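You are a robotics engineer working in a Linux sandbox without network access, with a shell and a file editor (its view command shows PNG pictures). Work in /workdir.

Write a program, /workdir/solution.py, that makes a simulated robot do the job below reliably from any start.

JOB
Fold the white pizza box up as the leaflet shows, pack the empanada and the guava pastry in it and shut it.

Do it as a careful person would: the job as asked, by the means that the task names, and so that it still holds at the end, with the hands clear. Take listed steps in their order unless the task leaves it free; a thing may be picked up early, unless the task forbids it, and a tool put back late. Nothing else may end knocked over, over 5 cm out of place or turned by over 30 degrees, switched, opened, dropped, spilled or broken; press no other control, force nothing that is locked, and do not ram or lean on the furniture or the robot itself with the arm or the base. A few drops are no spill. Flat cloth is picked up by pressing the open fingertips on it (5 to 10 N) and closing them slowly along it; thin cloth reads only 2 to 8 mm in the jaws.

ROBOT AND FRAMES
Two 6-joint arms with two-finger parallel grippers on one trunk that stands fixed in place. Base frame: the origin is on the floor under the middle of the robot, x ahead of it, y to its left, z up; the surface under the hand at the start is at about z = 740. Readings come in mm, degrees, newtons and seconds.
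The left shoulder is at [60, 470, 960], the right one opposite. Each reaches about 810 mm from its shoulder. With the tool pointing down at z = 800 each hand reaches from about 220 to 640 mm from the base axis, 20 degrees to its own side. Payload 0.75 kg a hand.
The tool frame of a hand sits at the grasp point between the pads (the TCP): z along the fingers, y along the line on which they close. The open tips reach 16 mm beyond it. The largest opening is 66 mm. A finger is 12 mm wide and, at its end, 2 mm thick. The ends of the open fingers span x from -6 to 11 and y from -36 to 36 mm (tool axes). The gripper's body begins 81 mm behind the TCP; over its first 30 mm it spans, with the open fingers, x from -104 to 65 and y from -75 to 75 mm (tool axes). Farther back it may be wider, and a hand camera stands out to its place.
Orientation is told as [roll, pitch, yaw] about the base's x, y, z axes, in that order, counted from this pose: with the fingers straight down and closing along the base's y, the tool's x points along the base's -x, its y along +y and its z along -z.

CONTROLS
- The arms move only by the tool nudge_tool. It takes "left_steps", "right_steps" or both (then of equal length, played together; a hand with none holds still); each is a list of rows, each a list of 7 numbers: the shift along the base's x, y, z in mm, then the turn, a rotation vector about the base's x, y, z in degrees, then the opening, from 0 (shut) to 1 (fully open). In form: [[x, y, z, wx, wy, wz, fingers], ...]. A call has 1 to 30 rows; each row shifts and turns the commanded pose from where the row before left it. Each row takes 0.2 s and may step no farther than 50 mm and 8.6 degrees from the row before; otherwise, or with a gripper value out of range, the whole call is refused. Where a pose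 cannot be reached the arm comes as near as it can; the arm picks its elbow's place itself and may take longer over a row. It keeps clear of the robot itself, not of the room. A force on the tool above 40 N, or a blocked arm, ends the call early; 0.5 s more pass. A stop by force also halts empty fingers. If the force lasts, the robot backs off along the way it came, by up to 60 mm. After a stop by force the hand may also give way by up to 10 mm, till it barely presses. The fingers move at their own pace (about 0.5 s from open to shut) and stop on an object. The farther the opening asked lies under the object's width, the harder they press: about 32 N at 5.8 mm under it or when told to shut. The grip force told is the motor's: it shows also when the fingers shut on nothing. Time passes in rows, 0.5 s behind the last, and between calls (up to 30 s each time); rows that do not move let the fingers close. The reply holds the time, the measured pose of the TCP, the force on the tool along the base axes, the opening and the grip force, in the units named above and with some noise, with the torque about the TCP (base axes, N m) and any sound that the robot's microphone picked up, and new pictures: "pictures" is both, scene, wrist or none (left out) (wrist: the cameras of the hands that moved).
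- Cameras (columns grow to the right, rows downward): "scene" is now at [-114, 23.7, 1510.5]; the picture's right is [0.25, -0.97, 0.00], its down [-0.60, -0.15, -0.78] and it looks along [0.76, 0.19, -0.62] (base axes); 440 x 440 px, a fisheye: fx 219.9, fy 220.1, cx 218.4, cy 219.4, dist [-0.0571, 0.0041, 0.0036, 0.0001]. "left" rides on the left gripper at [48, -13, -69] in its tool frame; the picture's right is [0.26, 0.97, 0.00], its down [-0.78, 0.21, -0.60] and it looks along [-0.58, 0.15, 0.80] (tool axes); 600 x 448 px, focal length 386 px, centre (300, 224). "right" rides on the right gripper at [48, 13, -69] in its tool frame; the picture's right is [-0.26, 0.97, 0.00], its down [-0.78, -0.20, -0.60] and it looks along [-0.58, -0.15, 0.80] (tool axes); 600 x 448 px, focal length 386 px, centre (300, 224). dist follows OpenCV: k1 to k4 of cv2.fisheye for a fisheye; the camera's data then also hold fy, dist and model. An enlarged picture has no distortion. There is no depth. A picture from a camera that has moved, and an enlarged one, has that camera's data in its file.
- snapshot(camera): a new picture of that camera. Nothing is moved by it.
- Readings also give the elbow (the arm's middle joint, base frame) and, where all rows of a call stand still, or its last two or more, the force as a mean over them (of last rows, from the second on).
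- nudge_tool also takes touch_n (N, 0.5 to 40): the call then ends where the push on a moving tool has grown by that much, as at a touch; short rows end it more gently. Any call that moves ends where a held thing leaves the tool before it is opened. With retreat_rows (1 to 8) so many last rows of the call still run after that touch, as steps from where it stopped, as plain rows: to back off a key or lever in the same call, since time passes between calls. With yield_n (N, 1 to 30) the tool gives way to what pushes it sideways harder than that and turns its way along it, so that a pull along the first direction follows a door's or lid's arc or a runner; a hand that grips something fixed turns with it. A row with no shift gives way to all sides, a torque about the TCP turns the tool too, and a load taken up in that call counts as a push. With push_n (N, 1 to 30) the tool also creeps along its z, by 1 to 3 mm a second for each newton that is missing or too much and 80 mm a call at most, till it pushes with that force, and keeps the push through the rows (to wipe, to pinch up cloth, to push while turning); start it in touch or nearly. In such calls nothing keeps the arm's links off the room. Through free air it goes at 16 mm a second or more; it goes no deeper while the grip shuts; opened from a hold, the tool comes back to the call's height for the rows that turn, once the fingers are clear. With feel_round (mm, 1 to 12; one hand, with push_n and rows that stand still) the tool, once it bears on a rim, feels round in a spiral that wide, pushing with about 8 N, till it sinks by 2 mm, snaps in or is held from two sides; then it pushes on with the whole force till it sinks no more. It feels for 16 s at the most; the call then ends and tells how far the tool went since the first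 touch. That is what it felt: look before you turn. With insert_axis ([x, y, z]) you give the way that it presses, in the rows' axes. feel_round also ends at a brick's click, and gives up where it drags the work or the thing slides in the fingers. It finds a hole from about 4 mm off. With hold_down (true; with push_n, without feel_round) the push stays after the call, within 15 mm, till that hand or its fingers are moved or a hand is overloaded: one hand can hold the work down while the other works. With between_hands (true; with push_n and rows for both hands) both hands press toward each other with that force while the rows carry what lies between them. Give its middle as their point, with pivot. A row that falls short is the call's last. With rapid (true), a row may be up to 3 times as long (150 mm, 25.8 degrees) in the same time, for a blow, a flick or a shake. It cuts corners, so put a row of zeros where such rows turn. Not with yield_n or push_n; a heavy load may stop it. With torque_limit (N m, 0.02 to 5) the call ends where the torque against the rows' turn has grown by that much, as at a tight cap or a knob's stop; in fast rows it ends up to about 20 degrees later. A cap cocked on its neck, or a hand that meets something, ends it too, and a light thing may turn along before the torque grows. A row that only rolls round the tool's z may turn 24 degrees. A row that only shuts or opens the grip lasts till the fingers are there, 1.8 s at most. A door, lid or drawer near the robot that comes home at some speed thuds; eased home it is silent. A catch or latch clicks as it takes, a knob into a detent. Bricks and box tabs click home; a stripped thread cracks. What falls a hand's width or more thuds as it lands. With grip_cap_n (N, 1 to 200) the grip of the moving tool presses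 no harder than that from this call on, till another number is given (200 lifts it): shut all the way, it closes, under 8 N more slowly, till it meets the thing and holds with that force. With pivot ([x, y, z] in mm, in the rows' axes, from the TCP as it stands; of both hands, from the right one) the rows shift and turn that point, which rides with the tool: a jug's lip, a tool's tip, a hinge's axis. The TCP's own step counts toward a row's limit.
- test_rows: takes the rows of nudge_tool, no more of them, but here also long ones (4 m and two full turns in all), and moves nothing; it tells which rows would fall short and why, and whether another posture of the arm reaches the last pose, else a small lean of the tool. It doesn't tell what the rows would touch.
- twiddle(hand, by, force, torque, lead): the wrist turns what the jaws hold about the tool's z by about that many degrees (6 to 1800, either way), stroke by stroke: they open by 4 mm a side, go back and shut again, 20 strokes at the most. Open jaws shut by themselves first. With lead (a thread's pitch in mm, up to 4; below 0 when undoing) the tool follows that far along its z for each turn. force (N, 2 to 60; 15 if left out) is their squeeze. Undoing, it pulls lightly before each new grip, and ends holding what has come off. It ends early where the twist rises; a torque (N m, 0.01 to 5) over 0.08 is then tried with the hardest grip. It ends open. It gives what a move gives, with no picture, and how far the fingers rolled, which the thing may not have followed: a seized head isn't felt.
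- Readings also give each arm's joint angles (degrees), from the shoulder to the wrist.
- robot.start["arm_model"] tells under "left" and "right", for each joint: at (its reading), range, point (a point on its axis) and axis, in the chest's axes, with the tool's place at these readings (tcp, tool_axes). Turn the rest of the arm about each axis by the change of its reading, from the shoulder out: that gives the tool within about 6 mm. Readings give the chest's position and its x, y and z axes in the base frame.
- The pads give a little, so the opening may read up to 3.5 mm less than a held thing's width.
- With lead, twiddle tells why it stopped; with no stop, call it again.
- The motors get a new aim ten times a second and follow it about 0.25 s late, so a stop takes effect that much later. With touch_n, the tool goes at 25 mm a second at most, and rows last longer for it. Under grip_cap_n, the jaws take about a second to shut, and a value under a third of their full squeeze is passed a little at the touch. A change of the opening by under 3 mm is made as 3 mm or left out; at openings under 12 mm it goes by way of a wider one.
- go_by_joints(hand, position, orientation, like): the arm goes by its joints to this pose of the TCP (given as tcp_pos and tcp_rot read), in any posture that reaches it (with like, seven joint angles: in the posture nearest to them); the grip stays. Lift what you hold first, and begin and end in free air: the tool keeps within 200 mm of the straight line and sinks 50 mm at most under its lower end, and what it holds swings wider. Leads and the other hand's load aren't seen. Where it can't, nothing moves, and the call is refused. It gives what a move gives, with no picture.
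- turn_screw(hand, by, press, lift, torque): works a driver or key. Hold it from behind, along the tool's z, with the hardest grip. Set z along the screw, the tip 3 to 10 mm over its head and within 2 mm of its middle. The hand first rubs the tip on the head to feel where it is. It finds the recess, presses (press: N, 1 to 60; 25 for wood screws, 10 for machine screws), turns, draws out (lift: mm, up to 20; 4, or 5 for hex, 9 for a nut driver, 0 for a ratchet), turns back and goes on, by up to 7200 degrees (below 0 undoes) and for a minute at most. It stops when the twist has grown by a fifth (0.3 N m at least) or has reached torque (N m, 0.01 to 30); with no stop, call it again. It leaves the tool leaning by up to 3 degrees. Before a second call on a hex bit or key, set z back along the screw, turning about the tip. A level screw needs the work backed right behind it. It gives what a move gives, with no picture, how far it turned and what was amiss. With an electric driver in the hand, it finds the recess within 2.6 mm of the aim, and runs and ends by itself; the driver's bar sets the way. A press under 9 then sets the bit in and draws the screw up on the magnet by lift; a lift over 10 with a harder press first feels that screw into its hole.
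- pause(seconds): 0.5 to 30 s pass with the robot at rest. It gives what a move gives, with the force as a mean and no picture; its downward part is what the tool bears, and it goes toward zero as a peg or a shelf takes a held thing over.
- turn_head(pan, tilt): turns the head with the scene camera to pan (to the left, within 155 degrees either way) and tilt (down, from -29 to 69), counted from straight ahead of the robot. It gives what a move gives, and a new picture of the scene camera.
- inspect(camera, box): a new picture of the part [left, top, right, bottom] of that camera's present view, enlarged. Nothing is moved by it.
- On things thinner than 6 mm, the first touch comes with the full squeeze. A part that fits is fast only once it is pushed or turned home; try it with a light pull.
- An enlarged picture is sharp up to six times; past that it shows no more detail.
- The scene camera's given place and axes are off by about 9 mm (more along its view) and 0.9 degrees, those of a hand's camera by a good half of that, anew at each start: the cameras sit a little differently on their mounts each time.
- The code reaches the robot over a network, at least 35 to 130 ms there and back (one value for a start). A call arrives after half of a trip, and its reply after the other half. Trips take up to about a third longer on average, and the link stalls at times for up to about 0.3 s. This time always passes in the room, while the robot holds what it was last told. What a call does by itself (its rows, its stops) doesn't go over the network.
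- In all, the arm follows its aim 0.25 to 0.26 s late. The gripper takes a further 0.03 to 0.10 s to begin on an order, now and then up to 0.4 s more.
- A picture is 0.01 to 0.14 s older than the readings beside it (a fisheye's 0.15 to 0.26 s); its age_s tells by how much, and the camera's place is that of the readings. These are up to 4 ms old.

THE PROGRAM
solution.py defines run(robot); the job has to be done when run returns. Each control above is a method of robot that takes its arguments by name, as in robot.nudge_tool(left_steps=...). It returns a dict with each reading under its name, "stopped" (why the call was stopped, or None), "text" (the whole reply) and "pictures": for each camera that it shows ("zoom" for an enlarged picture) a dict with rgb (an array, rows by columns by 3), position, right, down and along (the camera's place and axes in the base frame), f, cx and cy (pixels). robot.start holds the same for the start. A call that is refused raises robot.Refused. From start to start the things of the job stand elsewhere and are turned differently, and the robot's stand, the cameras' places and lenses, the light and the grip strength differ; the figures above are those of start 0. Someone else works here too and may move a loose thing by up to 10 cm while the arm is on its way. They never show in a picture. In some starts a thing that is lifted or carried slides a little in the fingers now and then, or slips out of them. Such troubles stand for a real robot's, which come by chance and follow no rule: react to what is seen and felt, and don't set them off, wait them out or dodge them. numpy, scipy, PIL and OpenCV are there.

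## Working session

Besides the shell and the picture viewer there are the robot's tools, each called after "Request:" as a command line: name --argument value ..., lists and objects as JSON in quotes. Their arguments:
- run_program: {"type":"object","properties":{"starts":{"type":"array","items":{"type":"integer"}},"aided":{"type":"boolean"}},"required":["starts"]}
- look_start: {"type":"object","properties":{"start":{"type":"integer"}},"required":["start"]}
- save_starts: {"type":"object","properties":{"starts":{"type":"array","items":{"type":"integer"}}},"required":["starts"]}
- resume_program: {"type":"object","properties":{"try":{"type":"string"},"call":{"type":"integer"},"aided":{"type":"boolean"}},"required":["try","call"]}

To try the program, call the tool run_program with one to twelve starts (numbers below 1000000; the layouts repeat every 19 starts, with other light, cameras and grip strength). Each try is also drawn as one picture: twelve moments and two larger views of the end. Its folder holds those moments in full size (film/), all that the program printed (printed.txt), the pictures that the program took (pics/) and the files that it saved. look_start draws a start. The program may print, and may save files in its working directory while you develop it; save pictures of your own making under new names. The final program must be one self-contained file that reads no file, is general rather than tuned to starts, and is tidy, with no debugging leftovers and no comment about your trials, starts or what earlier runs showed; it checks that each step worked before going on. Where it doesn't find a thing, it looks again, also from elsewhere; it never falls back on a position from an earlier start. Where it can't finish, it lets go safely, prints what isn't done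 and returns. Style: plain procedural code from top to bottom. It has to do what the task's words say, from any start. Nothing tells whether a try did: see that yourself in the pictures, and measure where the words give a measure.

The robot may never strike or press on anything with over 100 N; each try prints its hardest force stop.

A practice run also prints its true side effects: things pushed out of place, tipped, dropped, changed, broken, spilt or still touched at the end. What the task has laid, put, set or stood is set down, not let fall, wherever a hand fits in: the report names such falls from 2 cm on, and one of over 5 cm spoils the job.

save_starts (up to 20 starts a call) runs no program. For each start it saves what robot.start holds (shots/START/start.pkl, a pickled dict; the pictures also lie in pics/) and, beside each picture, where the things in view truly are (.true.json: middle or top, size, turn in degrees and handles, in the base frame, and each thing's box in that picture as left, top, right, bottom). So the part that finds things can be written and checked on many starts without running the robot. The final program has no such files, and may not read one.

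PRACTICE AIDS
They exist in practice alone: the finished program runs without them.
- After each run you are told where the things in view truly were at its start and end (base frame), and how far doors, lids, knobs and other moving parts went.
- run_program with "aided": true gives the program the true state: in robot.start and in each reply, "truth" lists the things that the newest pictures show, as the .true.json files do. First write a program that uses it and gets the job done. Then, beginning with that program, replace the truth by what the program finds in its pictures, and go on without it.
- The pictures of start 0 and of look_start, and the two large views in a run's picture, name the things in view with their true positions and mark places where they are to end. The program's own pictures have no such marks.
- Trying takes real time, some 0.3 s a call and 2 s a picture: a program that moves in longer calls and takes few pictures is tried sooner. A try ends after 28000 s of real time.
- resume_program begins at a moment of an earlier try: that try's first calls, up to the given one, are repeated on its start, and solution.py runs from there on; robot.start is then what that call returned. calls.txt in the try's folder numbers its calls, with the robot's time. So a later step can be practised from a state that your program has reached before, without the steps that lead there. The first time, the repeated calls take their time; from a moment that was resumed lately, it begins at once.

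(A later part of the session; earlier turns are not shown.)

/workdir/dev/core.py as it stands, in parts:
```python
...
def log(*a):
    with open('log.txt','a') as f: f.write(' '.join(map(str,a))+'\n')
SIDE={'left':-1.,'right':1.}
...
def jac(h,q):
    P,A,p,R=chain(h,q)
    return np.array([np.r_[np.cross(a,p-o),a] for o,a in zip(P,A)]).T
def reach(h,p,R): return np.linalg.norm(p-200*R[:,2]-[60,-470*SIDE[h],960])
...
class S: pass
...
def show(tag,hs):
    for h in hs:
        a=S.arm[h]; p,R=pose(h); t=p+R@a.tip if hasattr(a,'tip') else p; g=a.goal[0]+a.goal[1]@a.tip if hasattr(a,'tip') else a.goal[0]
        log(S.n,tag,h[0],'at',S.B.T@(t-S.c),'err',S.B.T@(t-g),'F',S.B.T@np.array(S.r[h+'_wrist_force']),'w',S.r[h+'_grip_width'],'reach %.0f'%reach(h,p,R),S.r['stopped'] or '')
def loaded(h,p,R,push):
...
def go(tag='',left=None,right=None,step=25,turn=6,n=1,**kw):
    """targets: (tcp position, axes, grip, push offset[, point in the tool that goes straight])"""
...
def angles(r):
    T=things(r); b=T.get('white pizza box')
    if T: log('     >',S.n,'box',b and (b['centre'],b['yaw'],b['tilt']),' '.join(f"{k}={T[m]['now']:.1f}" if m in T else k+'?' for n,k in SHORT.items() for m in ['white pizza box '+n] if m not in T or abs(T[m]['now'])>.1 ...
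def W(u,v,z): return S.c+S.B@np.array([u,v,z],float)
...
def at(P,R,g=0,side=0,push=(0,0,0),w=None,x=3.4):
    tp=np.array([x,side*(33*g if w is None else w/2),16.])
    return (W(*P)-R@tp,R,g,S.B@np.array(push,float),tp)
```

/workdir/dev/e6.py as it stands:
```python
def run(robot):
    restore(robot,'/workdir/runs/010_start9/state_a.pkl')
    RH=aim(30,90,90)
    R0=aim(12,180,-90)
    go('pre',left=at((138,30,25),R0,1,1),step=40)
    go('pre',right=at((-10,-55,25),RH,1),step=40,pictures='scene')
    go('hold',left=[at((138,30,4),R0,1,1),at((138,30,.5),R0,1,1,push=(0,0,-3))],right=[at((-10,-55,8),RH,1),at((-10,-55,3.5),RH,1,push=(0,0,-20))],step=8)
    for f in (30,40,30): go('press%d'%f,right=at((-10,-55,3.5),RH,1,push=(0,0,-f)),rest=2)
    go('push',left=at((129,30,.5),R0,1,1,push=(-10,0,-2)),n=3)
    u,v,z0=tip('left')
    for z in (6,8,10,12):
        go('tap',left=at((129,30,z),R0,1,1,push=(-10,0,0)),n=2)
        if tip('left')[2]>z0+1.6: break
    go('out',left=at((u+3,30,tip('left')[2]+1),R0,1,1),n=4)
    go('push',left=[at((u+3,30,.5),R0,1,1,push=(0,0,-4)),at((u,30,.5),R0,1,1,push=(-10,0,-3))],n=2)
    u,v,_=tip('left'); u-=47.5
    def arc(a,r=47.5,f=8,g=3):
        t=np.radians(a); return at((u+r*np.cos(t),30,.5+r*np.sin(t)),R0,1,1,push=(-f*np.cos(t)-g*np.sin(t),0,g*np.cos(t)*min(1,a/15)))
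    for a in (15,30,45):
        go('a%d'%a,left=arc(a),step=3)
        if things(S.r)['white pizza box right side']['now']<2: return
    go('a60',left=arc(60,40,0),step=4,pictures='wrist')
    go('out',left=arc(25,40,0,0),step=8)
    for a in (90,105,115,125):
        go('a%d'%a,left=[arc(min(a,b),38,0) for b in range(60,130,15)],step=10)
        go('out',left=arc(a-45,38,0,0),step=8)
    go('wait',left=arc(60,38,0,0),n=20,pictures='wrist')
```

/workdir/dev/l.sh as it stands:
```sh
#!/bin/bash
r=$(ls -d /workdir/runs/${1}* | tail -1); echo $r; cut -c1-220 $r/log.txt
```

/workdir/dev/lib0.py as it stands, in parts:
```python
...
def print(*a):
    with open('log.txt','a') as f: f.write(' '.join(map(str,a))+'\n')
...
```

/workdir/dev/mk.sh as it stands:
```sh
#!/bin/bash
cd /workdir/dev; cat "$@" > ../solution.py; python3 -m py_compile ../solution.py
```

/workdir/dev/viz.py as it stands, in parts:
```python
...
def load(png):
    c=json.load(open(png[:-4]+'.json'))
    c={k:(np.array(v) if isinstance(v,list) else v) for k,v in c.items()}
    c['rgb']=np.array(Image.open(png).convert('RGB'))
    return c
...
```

```bash
cd /workdir; dev/l.sh | grep -v '>' | sort -s -k1,1n | awk '/ l at/{print > "/tmp/l"} / r at/{print > "/tmp/r"}'; cat /tmp/l /tmp/r | sed 's/ w .*//'; cat > dev/a10.py <<'E'
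exec(open('/workdir/dev/core.py').read())
import glob
np.set_printoptions(precision=2)
D=pickle.load(open(sorted(glob.glob('runs/*/data.pkl'))[-1],'rb'))
for h in SIDE:
    for d in D:
        c,q,F,T=d[h]; print(h[0],c-q,-jac(h,q).T@np.r_[np.array(F)/1000,T])
E
python3 dev/a10.py
```

```text
9 pre l at [  1.  381.2  58.6] err [ 1.   1.2 -1.4] F [-7.7 -4.   1.3]
10 pre l at [ -0.9 380.6   8.3] err [-0.9  0.6 -1.7] F [3.  3.2 3.6]
11 (0, 0, 0) l at [ -0.8 379.9   1. ] err [-0.8 -0.1 -0. ] F [-3.6 -1.6  9.2]
12 (0, 0, -5) l at [ -0.7 380.    0.9] err [-0.7  0.  -0.1] F [ 1.5  2.6 15.7]
13 (0, 0, -10) l at [ -0.6 380.1   0.6] err [-0.6  0.1 -0.4] F [ 2.7  2.7 21.3]
14 (0, 0, -15) l at [ -0.6 380.1   0.6] err [-0.6  0.1 -0.4] F [-3.3 -2.6 23. ]
15 (0, 0, -20) l at [ -0.5 380.3   0.2] err [-0.5  0.3 -0.8] F [ 0.9  0.5 26.2]
16 (0, 0, -25) l at [ -0.5 380.3   0.1] err [-0.5  0.3 -0.9] F [ 3.6  1.7 32.8]
17 (0, 0, -20) l at [ -0.8 380.    0.7] err [-0.8 -0.  -0.3] F [ 1.4  0.7 13.7]
18 (0, 0, -15) l at [ -0.7 380.    0.7] err [-0.7  0.  -0.3] F [-9.1 -3.   7.8]
19 (0, 0, -20) l at [ -0.4 380.3   0.2] err [-0.4  0.3 -0.8] F [-2.8 -1.6 26.5]
20 (5, 0, -20) l at [ -0.4 380.    0.6] err [-0.4 -0.  -0.4] F [-13.3  -4.2   9.7]
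21 (10, 0, -20) l at [  2.8 379.4   1. ] err [ 2.8 -0.6  0. ] F [-6.6 -3.1  4.2]
22 (0, 0, -20) l at [  4.  378.4   0.6] err [ 4.  -1.6 -0.4] F [13.7  1.3 21.8]
23 (-5, 0, -20) l at [  3.9 378.5   0.6] err [ 3.9 -1.5 -0.4] F [16.2  1.7 21.8]
24 (-10, 0, -20) l at [  3.9 378.6   0.5] err [ 3.9 -1.4 -0.5] F [23.7  2.3 23.3]
25 (0, 0, -20) l at [  4.1 378.3   0.9] err [ 4.1 -1.7 -0.1] F [-3.2 -2.7  9.3]
26 (0, 5, -20) l at [  2.7 380.5   0.7] err [ 2.7  0.5 -0.3] F [-1.9 -8.2  8.3]
27 (0, 10, -20) l at [  1.  384.1   0.8] err [ 1.   4.1 -0.2] F [-2.9 -8.   2.7]
28 (0, 0, -20) l at [  0.6 385.7   0.4] err [ 0.6  5.7 -0.6] F [ 5.6  8.5 24.9]
29 (0, -5, -20) l at [  0.6 385.6   0.5] err [ 0.6  5.6 -0.5] F [ 3.1 11.5 26.5]
30 (0, -10, -20) l at [  0.6 385.5   0.5] err [ 0.6  5.5 -0.5] F [ 9.3 19.1 27.9]
31 (0, 0, -20) l at [  0.5 385.5   0.7] err [ 0.5  5.5 -0.3] F [-5.4 -1.2 11.8]
32 (0, 0, -10) l at [  0.4 385.5   1. ] err [ 0.4  5.5 -0. ] F [-5.6 -0.   4.2]
33 (0, 0, 0) l at [  2.2 381.9   1.3] err [2.2 1.9 0.3] F [ 0.4  0.4 -3.7]
9 pre r at [171.7 -99.9  63. ] err [1.7 0.1 3. ] F [ -9.1 -15.6   2. ]
10 pre r at [ 170.2 -100.    10.1] err [ 0.2 -0.   0.1] F [ -7.1 -14.1   3.8]
11 (0, 0, 0) r at [171.1 -96.9   5.4] err [1.1 3.1 3.4] F [ -8.7 -13.    4. ]
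12 (0, 0, -5) r at [170.3 -99.9  -0.3] err [ 0.3  0.1 -2.3] F [4.2 7.9 6.6]
13 (0, 0, -10) r at [170.5 -99.8  -0.5] err [ 0.5  0.2 -2.5] F [ 2.7  5.5 12.9]
14 (0, 0, -15) r at [170.5 -99.7  -0.5] err [ 0.5  0.3 -2.5] F [ 6.9 10.9 17.4]
15 (0, 0, -20) r at [170.5 -99.5  -0.6] err [ 0.5  0.5 -2.6] F [ 6.1 12.3 26.1]
16 (0, 0, -25) r at [170.6 -99.5  -0.6] err [ 0.6  0.5 -2.6] F [ 4.3  9.5 27.4]
17 (0, 0, -20) r at [170.4 -99.9  -0.4] err [ 0.4  0.1 -2.4] F [-6.  -8.8 11.3]
18 (0, 0, -15) r at [170.4 -99.8  -0.4] err [ 0.4  0.2 -2.4] F [ 3.6  5.8 10.4]
19 (0, 0, -20) r at [170.5 -99.6  -0.7] err [ 0.5  0.4 -2.7] F [ 7.1 10.9 25.4]
20 (5, 0, -20) r at [170.6 -99.9  -0.6] err [ 0.6  0.1 -2.6] F [-7.8 -4.  18.3]
21 (10, 0, -20) r at [170.8 -99.9  -0.5] err [ 0.8  0.1 -2.5] F [-8.1  3.1 16.2]
22 (0, 0, -20) r at [170.6 -99.7  -0.4] err [ 0.6  0.3 -2.4] F [-3.9 -7.3 20.5]
23 (-5, 0, -20) r at [170.5 -99.6  -0.3] err [ 0.5  0.4 -2.3] F [ 6.   0.7 23. ]
24 (-10, 0, -20) r at [170.4 -99.6  -0.2] err [ 0.4  0.4 -2.2] F [13.7  9.1 24.3]
25 (0, 0, -20) r at [170.7 -99.9  -0.4] err [ 0.7  0.1 -2.4] F [ -8.2 -10.8  11.8]
26 (0, 5, -20) r at [170.7 -99.7  -0.4] err [ 0.7  0.3 -2.4] F [ 3.3 -0.1 14.1]
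27 (0, 10, -20) r at [170.3 -99.3  -0.2] err [ 0.3  0.7 -2.2] F [ 1.  -5.8 13.6]
28 (0, 0, -20) r at [170.2 -98.4  -0.8] err [ 0.2  1.6 -2.8] F [ 7.  16.  23.9]
29 (0, -5, -20) r at [170.2 -98.5  -0.8] err [ 0.2  1.5 -2.8] F [-3.2  0.8 24. ]
30 (0, -10, -20) r at [170.2 -98.6  -0.8] err [ 0.2  1.4 -2.8] F [ 6.7 23.9 23.6]
31 (0, 0, -20) r at [170.  -98.6  -0.5] err [-0.   1.4 -2.5] F [-5.  -8.3 10.4]
32 (0, 0, -10) r at [170.1 -98.7  -0.5] err [ 0.1  1.3 -2.5] F [ -5.7 -11.    3.5]
33 (0, 0, 0) r at [170.9 -96.6   3.2] err [0.9 3.4 1.2] F [ 1.2  2.1 -3.5]
l [ 0.16  0.08 -0.05  0.3  -0.52 -0.09] [-0.1   2.54 -0.29 -0.06 -1.21 -0.04]
l [ 0.24  0.61  0.3   0.03 -0.4   0.16] [ 0.7   6.32  3.55 -0.08 -0.09 -0.02]
l [ 0.26  1.06  0.47 -0.23 -0.39  0.17] [ 0.52  8.71  5.01 -0.21 -0.03  0.04]
l [ 0.25  1.61  0.53 -0.51 -0.27  0.18] [-0.5   8.3   2.54 -0.39 -1.14  0.01]
l [ 0.1   2.06  0.73 -0.17 -0.24 -0.19] [ 0.07 10.24  4.94 -0.56 -0.54 -0.06]
l [ 0.1   2.55  0.89 -0.25 -0.26 -0.11] [ 0.1  13.39  7.35 -0.62 -0.09 -0.04]
l [ 0.08  0.31  0.04  0.01 -0.23 -0.13] [ 0.05  5.51  2.97 -0.23 -0.11 -0.02]
l [ 0.08 -0.21 -0.56  0.26 -0.18 -0.13] [ 0.14  1.19 -2.56  0.26 -1.91  0.  ]
l [ 0.09  2.04  0.28  0.01 -0.22 -0.12] [-0.24  9.56  3.25 -0.32 -1.3   0.01]
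l [ 0.42 -0.07 -0.61  0.29 -0.61  0.02] [ 0.32  1.2  -3.91  0.57 -2.6   0.01]
l [ 0.33 -0.39 -0.65  0.58 -0.55 -0.45] [-0.36 -0.14 -2.64  0.2  -1.84  0.06]
l [-0.59  1.96  1.07 -0.76  0.66  0.38] [-1.42 11.49  9.75 -1.34  2.26  0.03]
l [-0.77  2.23  1.36 -1.11  0.84  0.49] [-1.66 11.96 10.75 -1.59  2.65  0.07]
l [-0.95  2.53  1.59 -1.49  1.17  0.63] [-2.57 13.67 13.7  -2.08  3.6   0.13]
l [-0.19  0.16 -0.09 -0.43  0.08  0.25] [-0.52  3.16  0.31 -0.22 -0.68  0.02]
l [-0.92 -0.01 -0.15 -0.8  -0.2   0.14] [-2.68  2.5  -0.4  -1.08 -1.11 -0.07]
l [-1.13 -0.14 -0.2  -0.56 -0.47 -0.29] [-2.46 -0.08 -2.   -0.65 -1.29 -0.1 ]
l [0.72 1.94 1.11 0.38 0.49 0.34] [ 2.26 11.73  8.4   0.22  1.6   0.07]
l [1.23 2.05 1.31 0.9  0.53 0.18] [ 3.68 12.54  8.66  0.93  1.89  0.19]
l [1.74 2.18 1.45 1.41 0.65 0.23] [ 5.45 14.24 12.03  1.24  3.07  0.21]
l [ 0.36  0.1   0.03 -0.12 -0.18  0.13] [ 0.38  3.84  0.16  0.12 -0.94 -0.01]
l [ 0.32 -0.9  -0.21  0.52 -0.15 -0.2 ] [ 0.9   0.92 -1.08  0.35 -0.69 -0.05]
l [ 0.02 -1.89 -0.51  0.25  0.02 -0.11] [ 0.03 -1.55 -0.65  0.11 -0.03  0.03]
r [-0.03 -0.44 -0.86 -0.01 -0.24 -0.07] [-0.62 -0.66 -3.25 -0.04 -2.72  0.05]
r [-0.09  0.09  0.28  0.13  0.34 -0.17] [-0.27  5.97  4.83 -0.01  2.01  0.03]
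r [-0.04  0.97  0.48 -0.04  0.62 -0.  ] [-0.33  9.49  6.26 -0.04  1.99  0.01]
r [-0.05  1.82  0.81 -0.03  0.69 -0.01] [ 0.34 13.78  9.84 -0.02  3.57 -0.07]
r [-0.06  2.73  0.97 -0.02  0.98 -0.02] [-0.64 19.6  13.18 -0.11  4.39 -0.  ]
r [-0.05  3.66  1.12 -0.02  1.26 -0.01] [-0.67 19.83 12.74 -0.17  3.95 -0.03]
r [-0.05  0.66  0.46 -0.03 -0.02 -0.01] [-0.51  5.55  1.3  -0.08 -0.71  0.04]
r [-0.07 -0.32  0.43  0.07 -0.57 -0.01] [ 0.09  7.87  5.42 -0.03  1.77 -0.01]
r [-0.04  2.63  1.19 -0.1   0.55  0.15] [ 0.43 18.95 12.67 -0.03  4.15 -0.07]
r [-1.04  1.47  0.42 -0.42  0.28 -0.39] [-3.12 10.75  4.73 -0.82  0.43 -0.06]
r [-1.87  0.57 -0.23 -0.87  0.02 -0.46] [-5.66 10.2   5.33 -1.29  0.96 -0.02]
r [ 0.17  2.78  0.92  0.46  0.85 -0.15] [ 0.17 12.21  5.47  0.16  0.65  0.1 ]
r [ 0.97  2.93  1.04  1.01  1.07 -0.07] [ 3.11 15.94  9.54  0.77  2.72  0.08]
r [1.87 3.09 1.15 1.2  1.16 0.18] [ 4.62 18.69 12.91  1.24  4.51  0.19]
r [-0.16  0.7   0.4  -0.14 -0.1  -0.13] [-1.05  5.27  0.62 -0.19 -1.22  0.02]
r [ 0.67  0.5   0.01  0.67 -0.22 -0.08] [1.89 9.25 5.26 0.53 1.14 0.07]
r [ 1.16  0.21 -0.07  0.65 -0.47  0.05] [2.53 7.76 3.38 0.68 0.07 0.05]
r [-0.19  2.47  1.47 -0.41  0.74  0.04] [-1.4  18.94 13.46 -0.27  4.9   0.05]
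r [-0.75  2.99  1.03 -0.36  1.59 -0.18] [-2.04 16.04  8.94 -0.58  2.34 -0.09]
r [-1.18  3.19  1.37 -0.82  1.57  0.09] [-4.24 20.23 15.46 -0.89  6.23  0.04]
r [ 0.21  0.88 -0.19 -0.15  0.63  0.34] [-0.07  5.2   1.29  0.02 -0.55  0.01]
r [ 0.22 -1.03 -0.38 -0.16  0.01  0.34] [ 0.4  -0.02 -2.14  0.16 -1.77  0.04]
r [ 0.11 -2.75 -0.32 -0.23 -0.52  0.3 ] [-0.04 -1.97 -0.73  0.05 -0.    0.02]
```

```bash
cd /workdir/dev; sed -i 's/^STIFF=.*/STIFF=np.array([170,210,450,75,190,17])*1e3/' core.py; python3 - <<'E'
s=open('e6.py').read()
s=s.replace("    for f in (30,40,30): go('press%d'%f,right=at((-10,-55,3.5),RH,1,push=(0,0,-f)),rest=2)\n","")
s=s.replace("(6,8,10,12)","(4,6,8,10,12)")
open('e6.py','w').write(s)
s=open('core.py').read()
s=s.replace("""SHORT.items() for m in ['white pizza box '+n] if m not in T or abs(T[m]['now'])>.15)""","""SHORT.items() for m in ['white pizza box '+n] if m in T and abs(T[m]['now'])>.45)""")
s=s.replace("""log('     >',S.n,'box',b and (b['centre'],b['yaw'],b['tilt'])""","""log('     >','box',b and (*map(int,b['centre']),b['yaw'],b['tilt'])""")
s=s.replace("""log(S.n,tag,h[0],'at',S.B.T@(t-S.c),'err',S.B.T@(t-g),'F',S.B.T@np.array(S.r[h+'_wrist_force']),'w',S.r[h+'_grip_width'],'reach %.0f'%reach(h,p,R),S.r['stopped'] or '')""","""f=lambda x,k=1:','.join('%.*f'%(k,y) for y in x)
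        log(S.n,tag,h[0],'at',f(S.B.T@(t-S.c)),'err',f(S.B.T@(t-g)),'F',f(S.B.T@np.array(S.r[h+'_wrist_force']),0),'w%.0f'%S.r[h+'_grip_width'],'r%.0f'%reach(h,p,R),'STOP' if S.r['stopped'] else '')""")
open('core.py','w').write(s)
E
cat > l.sh <<'E'
#!/bin/bash
r=$(ls -d /workdir/runs/${1}* | tail -1); echo $r; cut -c1-260 $r/log.txt | sed -z 's/\n     >/ >/g'; cat $r/printed.txt | tail -8
E
./mk.sh core.py see.py cal.py e6.py
```

```text
(no output)
```

Request:
resume_program --try "010_start9" --call 8 --aided true

```text
start 9: the program ran to its end; ended at 56 s after 25 calls; force stops 0; side effects: takeout is still touched; takeout right side is still touched; picture: runs/019_start9/film.png
truly, at the start (base frame, mm): white pizza box middle [366.0, 150.0, 741.0], turned -13.0 degrees; empanada middle [306.0, -184.0, 755.0], turned -84.0 degrees; white pizza box inside top [367.0, 152.0, 743.0], turned -13.0 degrees; guava pastry middle [406.0, -183.0, 755.0], turned -94.0 degrees; small baking sheet middle [356.0, -184.0, 744.0], turned -90.0 degrees; white pizza box inner wall middle [330.0, -11.0, 741.0], turned to 0.0 degrees (shut 90.0, open 0.0); white pizza box wall top middle [336.0, 16.0, 741.0], turned to -0.0 degrees (shut 90.0, open 0.0); white pizza box front wall middle [342.0, 42.0, 741.0], turned to -0.0 degrees (shut 90.0, open 0.0); white pizza box right front ear middle [444.0, 17.0, 741.0], turned to -0.0 degrees (shut 90.0, open 0.0); white pizza box left side middle [263.0, 174.0, 741.0], turned to 0.0 degrees (shut 90.0, open 0.0); white pizza box left front ear middle [239.0, 64.0, 741.0], turned to -0.0 degrees (shut 90.0, open 0.0); white pizza box back wall middle [391.0, 258.0, 741.0], turned to -0.0 degrees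 (shut 90.0, open 0.0); white pizza box right side middle [469.0, 127.0, 741.0], turned to 0.0 degrees (shut 90.0, open 0.0); white pizza box left back ear middle [288.0, 281.0, 741.0], turned to 0.0 degrees (shut 90.0, open 0.0); white pizza box right back ear middle [494.0, 235.0, 741.0], turned to 0.0 degrees (shut 90.0, open 0.0); white pizza box lid middle [414.0, 361.0, 741.0], turned to 0.0 degrees (shut 90.0, open 0.0)
truly, at the end (base frame, mm): white pizza box middle [361.0, 154.0, 741.0], turned -10.0 degrees; empanada middle [306.0, -184.0, 755.0], turned -84.0 degrees; white pizza box inside top [361.0, 156.0, 743.0], turned -10.0 degrees; guava pastry middle [406.0, -183.0, 755.0], turned -94.0 degrees; white pizza box right side middle [454.0, 138.0, 761.0], turned to 55.1 degrees (shut 90.0, open 0.0); white pizza box front wall middle [341.0, 45.0, 741.0], turned to 0.0 degrees (shut 90.0, open 0.0); white pizza box wall top middle [336.0, 18.0, 742.0], turned to -0.0 degrees (shut 90.0, open 0.0); white pizza box right back ear middle [474.0, 246.0, 761.0], turned to 0.0 degrees (shut 90.0, open 0.0); white pizza box inner wall middle [332.0, -8.0, 742.0], turned to -0.0 degrees (shut 90.0, open 0.0); white pizza box left front ear middle [237.0, 62.0, 742.0], turned to 0.0 degrees (shut 90.0, open 0.0); white pizza box right front ear middle [435.0, 27.0, 761.0], turned to 0.0 degrees (shut 90.0, open 0.0); white pizza box left side middle [256.0, 173.0, 741.0], turned to 0.0 degrees (shut 90.0, open 0.0); white pizza box back wall middle [380.0, 263.0, 741.0], turned to 0.0 degrees (shut 90.0, open 0.0); white pizza box left back ear middle [276.0, 281.0, 742.0], turned to 0.0 degrees (shut 90.0, open 0.0); white pizza box right lid wing middle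 [493.0, 354.0, 742.0], turned to 0.0 degrees (shut 90.0, open 0.0); white pizza box lid middle [398.0, 367.0, 742.0], turned to -0.0 degrees (shut 90.0, open 0.0)
truly, parts that move: white pizza box inner wall turns from 90 (shut) to 0 (open) degrees: 0 at the start, 0 to 0 on the way, -0 at the end; white pizza box wall top turns from 90 (shut) to 0 (open) degrees: -0 at the start, -0 to -0 on the way, -0 at the end; white pizza box front wall turns from 90 (shut) to 0 (open) degrees: -0 at the start, -0 to -0 on the way, 0 at the end; white pizza box right front ear turns from 90 (shut) to 0 (open) degrees: -0 at the start, -0 to -0 on the way, 0 at the end; white pizza box left side turns from 90 (shut) to 0 (open) degrees: 0 at the start, 0 to 0 on the way, 0 at the end; white pizza box left front ear turns from 90 (shut) to 0 (open) degrees: -0 at the start, -0 to -0 on the way, 0 at the end; white pizza box back wall turns from 90 (shut) to 0 (open) degrees: -0 at the start, -0 to -0 on the way, 0 at the end; white pizza box right side turns from 90 (shut) to 0 (open) degrees: 0 at the start, 0 to 107.9 on the way, 55.1 at the end
```

```bash
cd /workdir; dev/l.sh
```

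```text
/workdir/runs/019_start9
9 pre l at 138.5,30.0,24.8 err 0.5,0.0,-0.2 F -15,6,2 w66 r559  > box (366, 150, 741, -13.0, 0) 
10 pre r at -9.6,-53.8,28.1 err 0.4,1.2,3.1 F -4,-12,3 w66 r535  > box (366, 150, 741, -13.0, 0) 
11 hold l at 138.0,31.6,-0.0 err -0.0,1.6,-0.5 F -8,5,12 w65 r558 
11 hold r at -10.6,-54.8,3.1 err -0.6,0.2,-0.4 F 0,2,22 w66 r535  > box (366, 150, 741, -13.0, 0) 
12 push l at 130.1,30.1,0.4 err 1.1,0.1,-0.1 F 18,-3,1 w66 r550  > box (366, 150, 741, -13.0, 0) 
13 tap l at 127.9,31.8,1.0 err -1.1,1.8,-3.0 F 11,2,-4 w66 r550  > box (365, 151, 741, -12.0, 0) 
14 tap l at 127.7,31.9,1.1 err -1.3,1.9,-4.9 F 19,-4,-5 w66 r550  > box (365, 151, 741, -12.0, 0) RS=0.5
15 tap l at 127.5,32.1,1.3 err -1.5,2.1,-6.7 F 13,1,-5 w66 r550  > box (365, 152, 741, -12.0, 0) RS=0.7
16 tap l at 127.2,32.5,1.5 err -1.8,2.5,-8.5 F 16,-1,-7 w66 r550  > box (364, 152, 741, -12.0, 0) RS=1.1
17 tap l at 126.3,33.2,2.3 err -2.7,3.2,-9.7 F 10,2,-6 w66 r550  > box (364, 152, 741, -12.0, 0) RS=2.3
18 out l at 136.1,30.5,3.4 err 2.9,0.5,0.1 F -15,6,3 w66 r555  > box (364, 152, 741, -12.0, 0) RS=1.1
19 push l at 130.0,29.9,0.6 err -0.1,-0.1,0.1 F 19,-4,4 w66 r550  > box (364, 152, 741, -12.0, 0) RS=1.1
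20 a15 l at 124.6,30.3,5.8 err -3.7,0.3,-7.0 F 17,-4,-8 w66 r549  > box (363, 153, 741, -11.0, 0) RS=7.2
21 a30 l at 121.2,32.5,14.0 err -2.5,2.5,-10.2 F 22,-4,-8 w66 r545  > box (361, 154, 741, -10.0, 0) RS=16.8
22 a45 l at 115.4,33.3,25.5 err -0.7,3.3,-8.6 F 21,-4,-5 w66 r540  > box (361, 154, 741, -10.0, 0) RS=32.6
23 a60 l at 107.4,33.2,35.4 err 4.9,3.2,0.2 F 22,-5,-2 w66 r528  > box (361, 154, 741, -10.0, 0) RS=47.3
24 out l at 120.2,31.9,16.2 err 1.5,1.9,-1.2 F -14,6,1 w66 r541  > box (361, 154, 741, -10.0, 0) RS=20.8
25 a90 l at 83.6,31.2,35.8 err 1.1,1.2,-2.7 F 19,-4,-2 w66 r509  > box (361, 154, 741, -10.0, 0) RS=76.8
26 out l at 109.6,30.2,26.2 err 0.3,0.2,-1.2 F -14,6,2 w66 r533  > box (361, 154, 741, -10.0, 0) RS=42.0
27 a105 l at 74.4,30.0,35.8 err 1.7,-0.0,-1.4 F 13,-4,-3 w66 r500  > box (361, 154, 741, -10.0, 0) RS=90.7
28 out l at 102.0,30.6,32.4 err 0.5,0.6,-1.0 F -13,5,1 w66 r526  > box (361, 154, 741, -10.0, 0) RS=54.3
29 a115 l at 68.4,30.2,33.6 err 2.0,0.2,-1.3 F 16,-4,-1 w66 r494  > box (361, 154, 741, -10.0, 0) RS=101.2
30 out l at 96.6,31.3,34.4 err 1.1,1.3,-1.8 F -13,6,1 w66 r521  > box (361, 154, 741, -10.0, 0) RS=61.4
31 a125 l at 65.1,29.9,31.8 err 1.6,-0.1,-1.6 F 15,-6,-1 w66 r492  > box (360, 154, 741, -10.0, 0) RS=107.9
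32 out l at 90.0,30.3,36.4 err 0.9,0.3,-1.6 F -13,5,-0 w66 r515  > box (360, 154, 741, -10.0, 0) RS=69.8
33 wait l at 101.6,29.7,33.2 err 0.1,-0.3,-0.2 F -13,5,1 w66 r526  > box (361, 154, 741, -10.0, 0) RS=55.1
```

```bash
cd /workdir; ls; ls dev runs; cat dev/core.py
```

```text
__pycache__
dev
pics
runs
shots
solution.py
start0
tools_dump.py
dev:
a1.py
a10.py
a2.py
a3.py
a4.py
a5.py
a6.py
a7.py
a8.py
a9.py
cal.py
core.py
e1.py
e2.py
e3.py
e4.py
e5.py
e6.py
e7.py
fit12.pkl
kin.py
l.sh
lib0.py
m.py
mk.sh
see.py
viz.py

runs:
002_start0
003_start9
004_start8
005_start8
006_start12
007_start12
008_start0
009_start0
010_start9
011_start9
012_start9
013_start9
014_start9
015_start9
016_start9
017_start9
018_start9
019_start9
import pickle
import numpy as np
import cv2
from scipy.ndimage import map_coordinates
from scipy.optimize import least_squares
from scipy.spatial.transform import Rotation
np.set_printoptions(precision=1,suppress=True,linewidth=200)
def log(*a):
    with open('log.txt','a') as f: f.write(' '.join(map(str,a))+'\n')
SIDE={'left':-1.,'right':1.}
DOWN=np.diag([-1.,1,-1])
def rv(v): return Rotation.from_rotvec(np.asarray(v,float),degrees=True).as_matrix()
def to_rv(M): return Rotation.from_matrix(M).as_rotvec(degrees=True)
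def rz(a):
    c,s=np.cos(np.radians(a)),np.sin(np.radians(a)); return np.array([[c,-s,0],[s,c,0],[0,0,1]])
def ry(a):
    c,s=np.cos(np.radians(a)),np.sin(np.radians(a)); return np.array([[c,0,s],[0,1,0],[-s,0,c]])
def rx(a):
    c,s=np.cos(np.radians(a)),np.sin(np.radians(a)); return np.array([[1,0,0],[0,c,-s],[0,s,c]])
def chain(h,q):
    s=SIDE[h]; p0=np.array([60,-470*s,960.])
    A=rz(s*q[0]); B=A@ry(q[1]); p1=p0+B@[60,0,300]
    C=B@ry(q[2]); p2=p1+300*C[:,2]
    D=C@rz(s*q[3]); R=D@ry(q[4])@rz(s*q[5])
    return [p0,p0,p1,p2,p2,p2],[s*A[:,2],A[:,1],A[:,1],s*C[:,2],D[:,1],s*R[:,2]],p2+200*R[:,2],R
def fk(h,q): return chain(h,q)[2:]
def jac(h,q):
    P,A,p,R=chain(h,q)
    return np.array([np.r_[np.cross(a,p-o),a] for o,a in zip(P,A)]).T
def reach(h,p,R): return np.linalg.norm(p-200*R[:,2]-[60,-470*SIDE[h],960])
def ik(h,p,R):
    s=SIDE[h]; w=p-200*R[:,2]-[60,-470*s,960]
    r=np.hypot(w[0],w[1]); d=min(np.linalg.norm(w),605.9); L=np.hypot(60,300)
    q1=np.degrees(np.arctan2(w[1],w[0]))
    q2=np.degrees(np.arctan2(r,w[2])-np.arccos((L*L+d*d-9e4)/(2*L*d)))-11.3099
    q3=191.3099-np.degrees(np.arccos((L*L+9e4-d*d)/(600*L)))
    M=(rz(q1)@ry(q2+q3)).T@R
    return np.array([s*q1,q2,q3,*np.degrees([s*np.arctan2(M[1,2],M[0,2]),np.arccos(np.clip(M[2,2],-1,1)),s*np.arctan2(M[2,1],-M[2,0])])])
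class S: pass
class Arm: pass
STIFF=np.array([170,210,450,75,190,17])*1e3
DEAD=np.array([.18,.93,.55,.25,.3,.22])
def read_pose(r,h): return np.array(r[h+'_tcp_pos'],float),Rotation.from_euler('xyz',r[h+'_tcp_rot'],degrees=True).as_matrix()@DOWN
def call(name,**kw):
    r=getattr(S.robot,name)(**kw); S.n+=1
    if 'left_tcp_pos' in r:
        S.r=r
        for h,a in S.arm.items(): a.q=ik(h,*read_pose(r,h))
    return r
def init(robot):
    S.robot=robot; S.r=robot.start; S.n=0; S.arm={h:Arm() for h in SIDE}
    for h,a in S.arm.items():
        a.q=ik(h,*read_pose(S.r,h)); a.off=np.zeros(6); a.trim=np.zeros(6); a.dirn=np.zeros(6); a.grip=1.; a.push=np.zeros(3)
def save(name):
    pickle.dump({k:(v if k!='arm' else {h:vars(a) for h,a in v.items()}) for k,v in vars(S).items() if not k.startswith('_') and k not in('robot','r')},open(f'state_{name}.pkl','wb')); log('SAVED',name,'call',S.n)
def restore(robot,path):
    S.robot=robot; S.r=robot.start
    for k,v in pickle.load(open(path,'rb')).items():
        if k=='arm':
            S.arm={h:Arm() for h in v}
            for h in v: vars(S.arm[h]).update(v[h])
        else: setattr(S,k,v)
def pose(h): return fk(h,S.arm[h].q+S.arm[h].off)
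def jump(h,p,R):
    a=S.arm[h]; a.cmd=fk(h,ik(h,np.array(p,float),R)-a.off); a.goal=(np.array(p,float),R); a.push=np.zeros(3)
    r=call('go_by_joints',hand=h,position=[float(x) for x in a.cmd[0]],orientation=[float(x) for x in Rotation.from_matrix(a.cmd[1]@DOWN).as_euler('xyz',degrees=True)],like=[float(x) for x in np.insert(ik(h,*a.cmd),2,0)])
    show('jump',[h])
def show(tag,hs):
    for h in hs:
        a=S.arm[h]; p,R=pose(h); t=p+R@a.tip if hasattr(a,'tip') else p; g=a.goal[0]+a.goal[1]@a.tip if hasattr(a,'tip') else a.goal[0]
        f=lambda x,k=1:','.join('%.*f'%(k,y) for y in x)
        log(S.n,tag,h[0],'at',f(S.B.T@(t-S.c)),'err',f(S.B.T@(t-g)),'F',f(S.B.T@np.array(S.r[h+'_wrist_force']),0),'w%.0f'%S.r[h+'_grip_width'],'r%.0f'%reach(h,p,R),'STOP' if S.r['stopped'] else '')
def loaded(h,p,R,push):
    q=ik(h,p,R); return q+np.degrees(jac(h,q).T@np.r_[push,np.cross(R@S.arm[h].tip,push)]/STIFF)
def tip(h):
    p,R=pose(h); return S.B.T@(p+R@S.arm[h].tip-S.c)
def go(tag='',left=None,right=None,step=25,turn=6,n=1,**kw):
    """targets: (tcp position, axes, grip, push offset[, point in the tool that goes straight])"""
    T={h:(t if isinstance(t,list) else [t]) for h,t in(('left',left),('right',right)) if t is not None}
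    way={h:[] for h in T}; last={h:(*S.arm[h].goal,S.arm[h].grip,S.arm[h].push) for h in T}
    for i in range(max(len(t) for t in T.values())):
        k=n; nxt={}
        for h,t in T.items():
            p,R,g,push,tp=nxt[h]=t[min(i,len(t)-1)]
            p0,R0=last[h][:2]; S.arm[h].tip=tp
            k=max(k,int(np.ceil(max(np.linalg.norm(p+R@tp-p0-R0@tp)/step,np.linalg.norm(to_rv(R@R0.T))/turn)-1e-6)))
        for h,(p,R,g,push,tp) in nxt.items():
            p0,R0,g0,push0=last[h]; w=to_rv(R@R0.T)
            for f in np.arange(1,k+1)/k:
                Rf=rv(w*f)@R0
                way[h].append(((p0+R0@tp)*(1-f)+(p+R@tp)*f-Rf@tp,Rf,g,push0*(1-f)+push*f))
            last[h]=(p,R,g,push)
    rows={}; fast=3 if kw.get('rapid') else 1
    for h,w in way.items():
        a=S.arm[h]; rows[h]=[]; q0=a.q+a.off if not a.push.any() else loaded(h,*a.goal,a.push)
        for p,R,g,push in w:
            q=loaded(h,p,R,push); a.dirn=np.clip(a.dirn*.6+(q-q0)/.12,-1,1) if not push.any() else np.clip(a.dirn+(q-q0)/.12,-1,1); q0=q
            qc=q-a.off+DEAD*a.dirn+.0021*jac(h,q)[2]
            pc,Rc=fk(h,qc)
            d,t=pc-a.cmd[0],to_rv(Rc@a.cmd[1].T); f=1/max(1,np.linalg.norm(d)/49.5/fast,np.linalg.norm(t)/8.5/fast)
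            rows[h].append([*map(float,d*f),*map(float,t*f),float(g)]); a.cmd=(a.cmd[0]+d*f,rv(t*f)@a.cmd[1])
        a.goal=(p,R); a.grip=g; a.push=push
    pics=kw.pop('pictures','none')
    for h in rows: rows[h]+=[[0,0,0,0,0,0,rows[h][-1][6]]]*kw.get('rest',0)
    kw.pop('rest',0); N=len(rows[h])
    for i in range(0,N,30):
        r=call('nudge_tool',**{h+'_steps':rows[h][i:i+30] for h in rows},pictures=pics if i+30>=N else 'none',**kw)
        extra=[l for l in r['text'].split('\n') if not l.startswith(('stops so','left_','right_','t:','chest','head','left joints','right joints'))]
        if extra: log('   text:',extra)
        if r['stopped'] or 'now the measured' in r['text'] or 'out of reach' in r['text']:
            for h in rows:
                a=S.arm[h]; a.cmd=read_pose(r,h); a.goal=pose(h); a.push=np.zeros(3)
            break
    if tag: show(tag,T)
    if tag: angles(r)
    return r
def project(c,P):
    d=np.asarray(P,float)-c['position']
    x,y,z=d@c['right'],d@c['down'],d@c['along']
    if c.get('model')=='fisheye':
        r=np.hypot(x,y)+1e-9; th=np.arctan2(r,z); k=c['dist']
        td=th*(1+k[0]*th**2+k[1]*th**4+k[2]*th**6+k[3]*th**8)
        return np.stack([c['cx']+c['f']*td*x/r,c['cy']+c['fy']*td*y/r],-1)
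    z=np.maximum(z,1.)
    return np.stack([c['cx']+c['f']*x/z,c['cy']+c['f']*y/z],-1)
def head(pan,tilt): S.scene=call('turn_head',pan=pan,tilt=tilt)['pictures']['scene']
def zoom(P,half=36):
    u,v=project(S.scene,P)
    r=call('inspect',camera='scene',box=[int(u-half),int(v-half),int(u+half),int(v+half)])
    angles(r)
    return r['pictures']['zoom']
def snap(h):
    r=call('snapshot',camera=h); angles(r); return r['pictures'][h]
SHORT={'left side':'LS','right side':'RS','left back ear':'LBE','right back ear':'RBE','left front ear':'LFE','right front ear':'RFE','back wall':'BW','front wall':'FW','wall top':'WT','inner wall':'IW','lid':'LID','lid flap':'FLAP','left lid wing':'LW','right lid wing':'RW'}
def things(r): return {x['name']:x for x in r.get('truth') or []}
def angles(r):
    T=things(r); b=T.get('white pizza box')
    if T: log('     >','box',b and (*map(int,b['centre']),b['yaw'],b['tilt']),' '.join(f"{k}={T[m]['now']:.1f}" if m in T else k+'?' for n,k in SHORT.items() for m in ['white pizza box '+n] if m in T and abs(T[m]['now'])>.45))
def W(u,v,z): return S.c+S.B@np.array([u,v,z],float)
def aim(lean,toward,roll):
    """the fingers lean by `lean` degrees toward the bearing `toward` in the box frame; roll is the hand's yaw before leaning"""
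    return S.B@rv(rz(toward)@[0,-lean,0])@rz(roll)@DOWN
def at(P,R,g=0,side=0,push=(0,0,0),w=None,x=3.4):
    tp=np.array([x,side*(33*g if w is None else w/2),16.])
    return (W(*P)-R@tp,R,g,S.B@np.array(push,float),tp)
```

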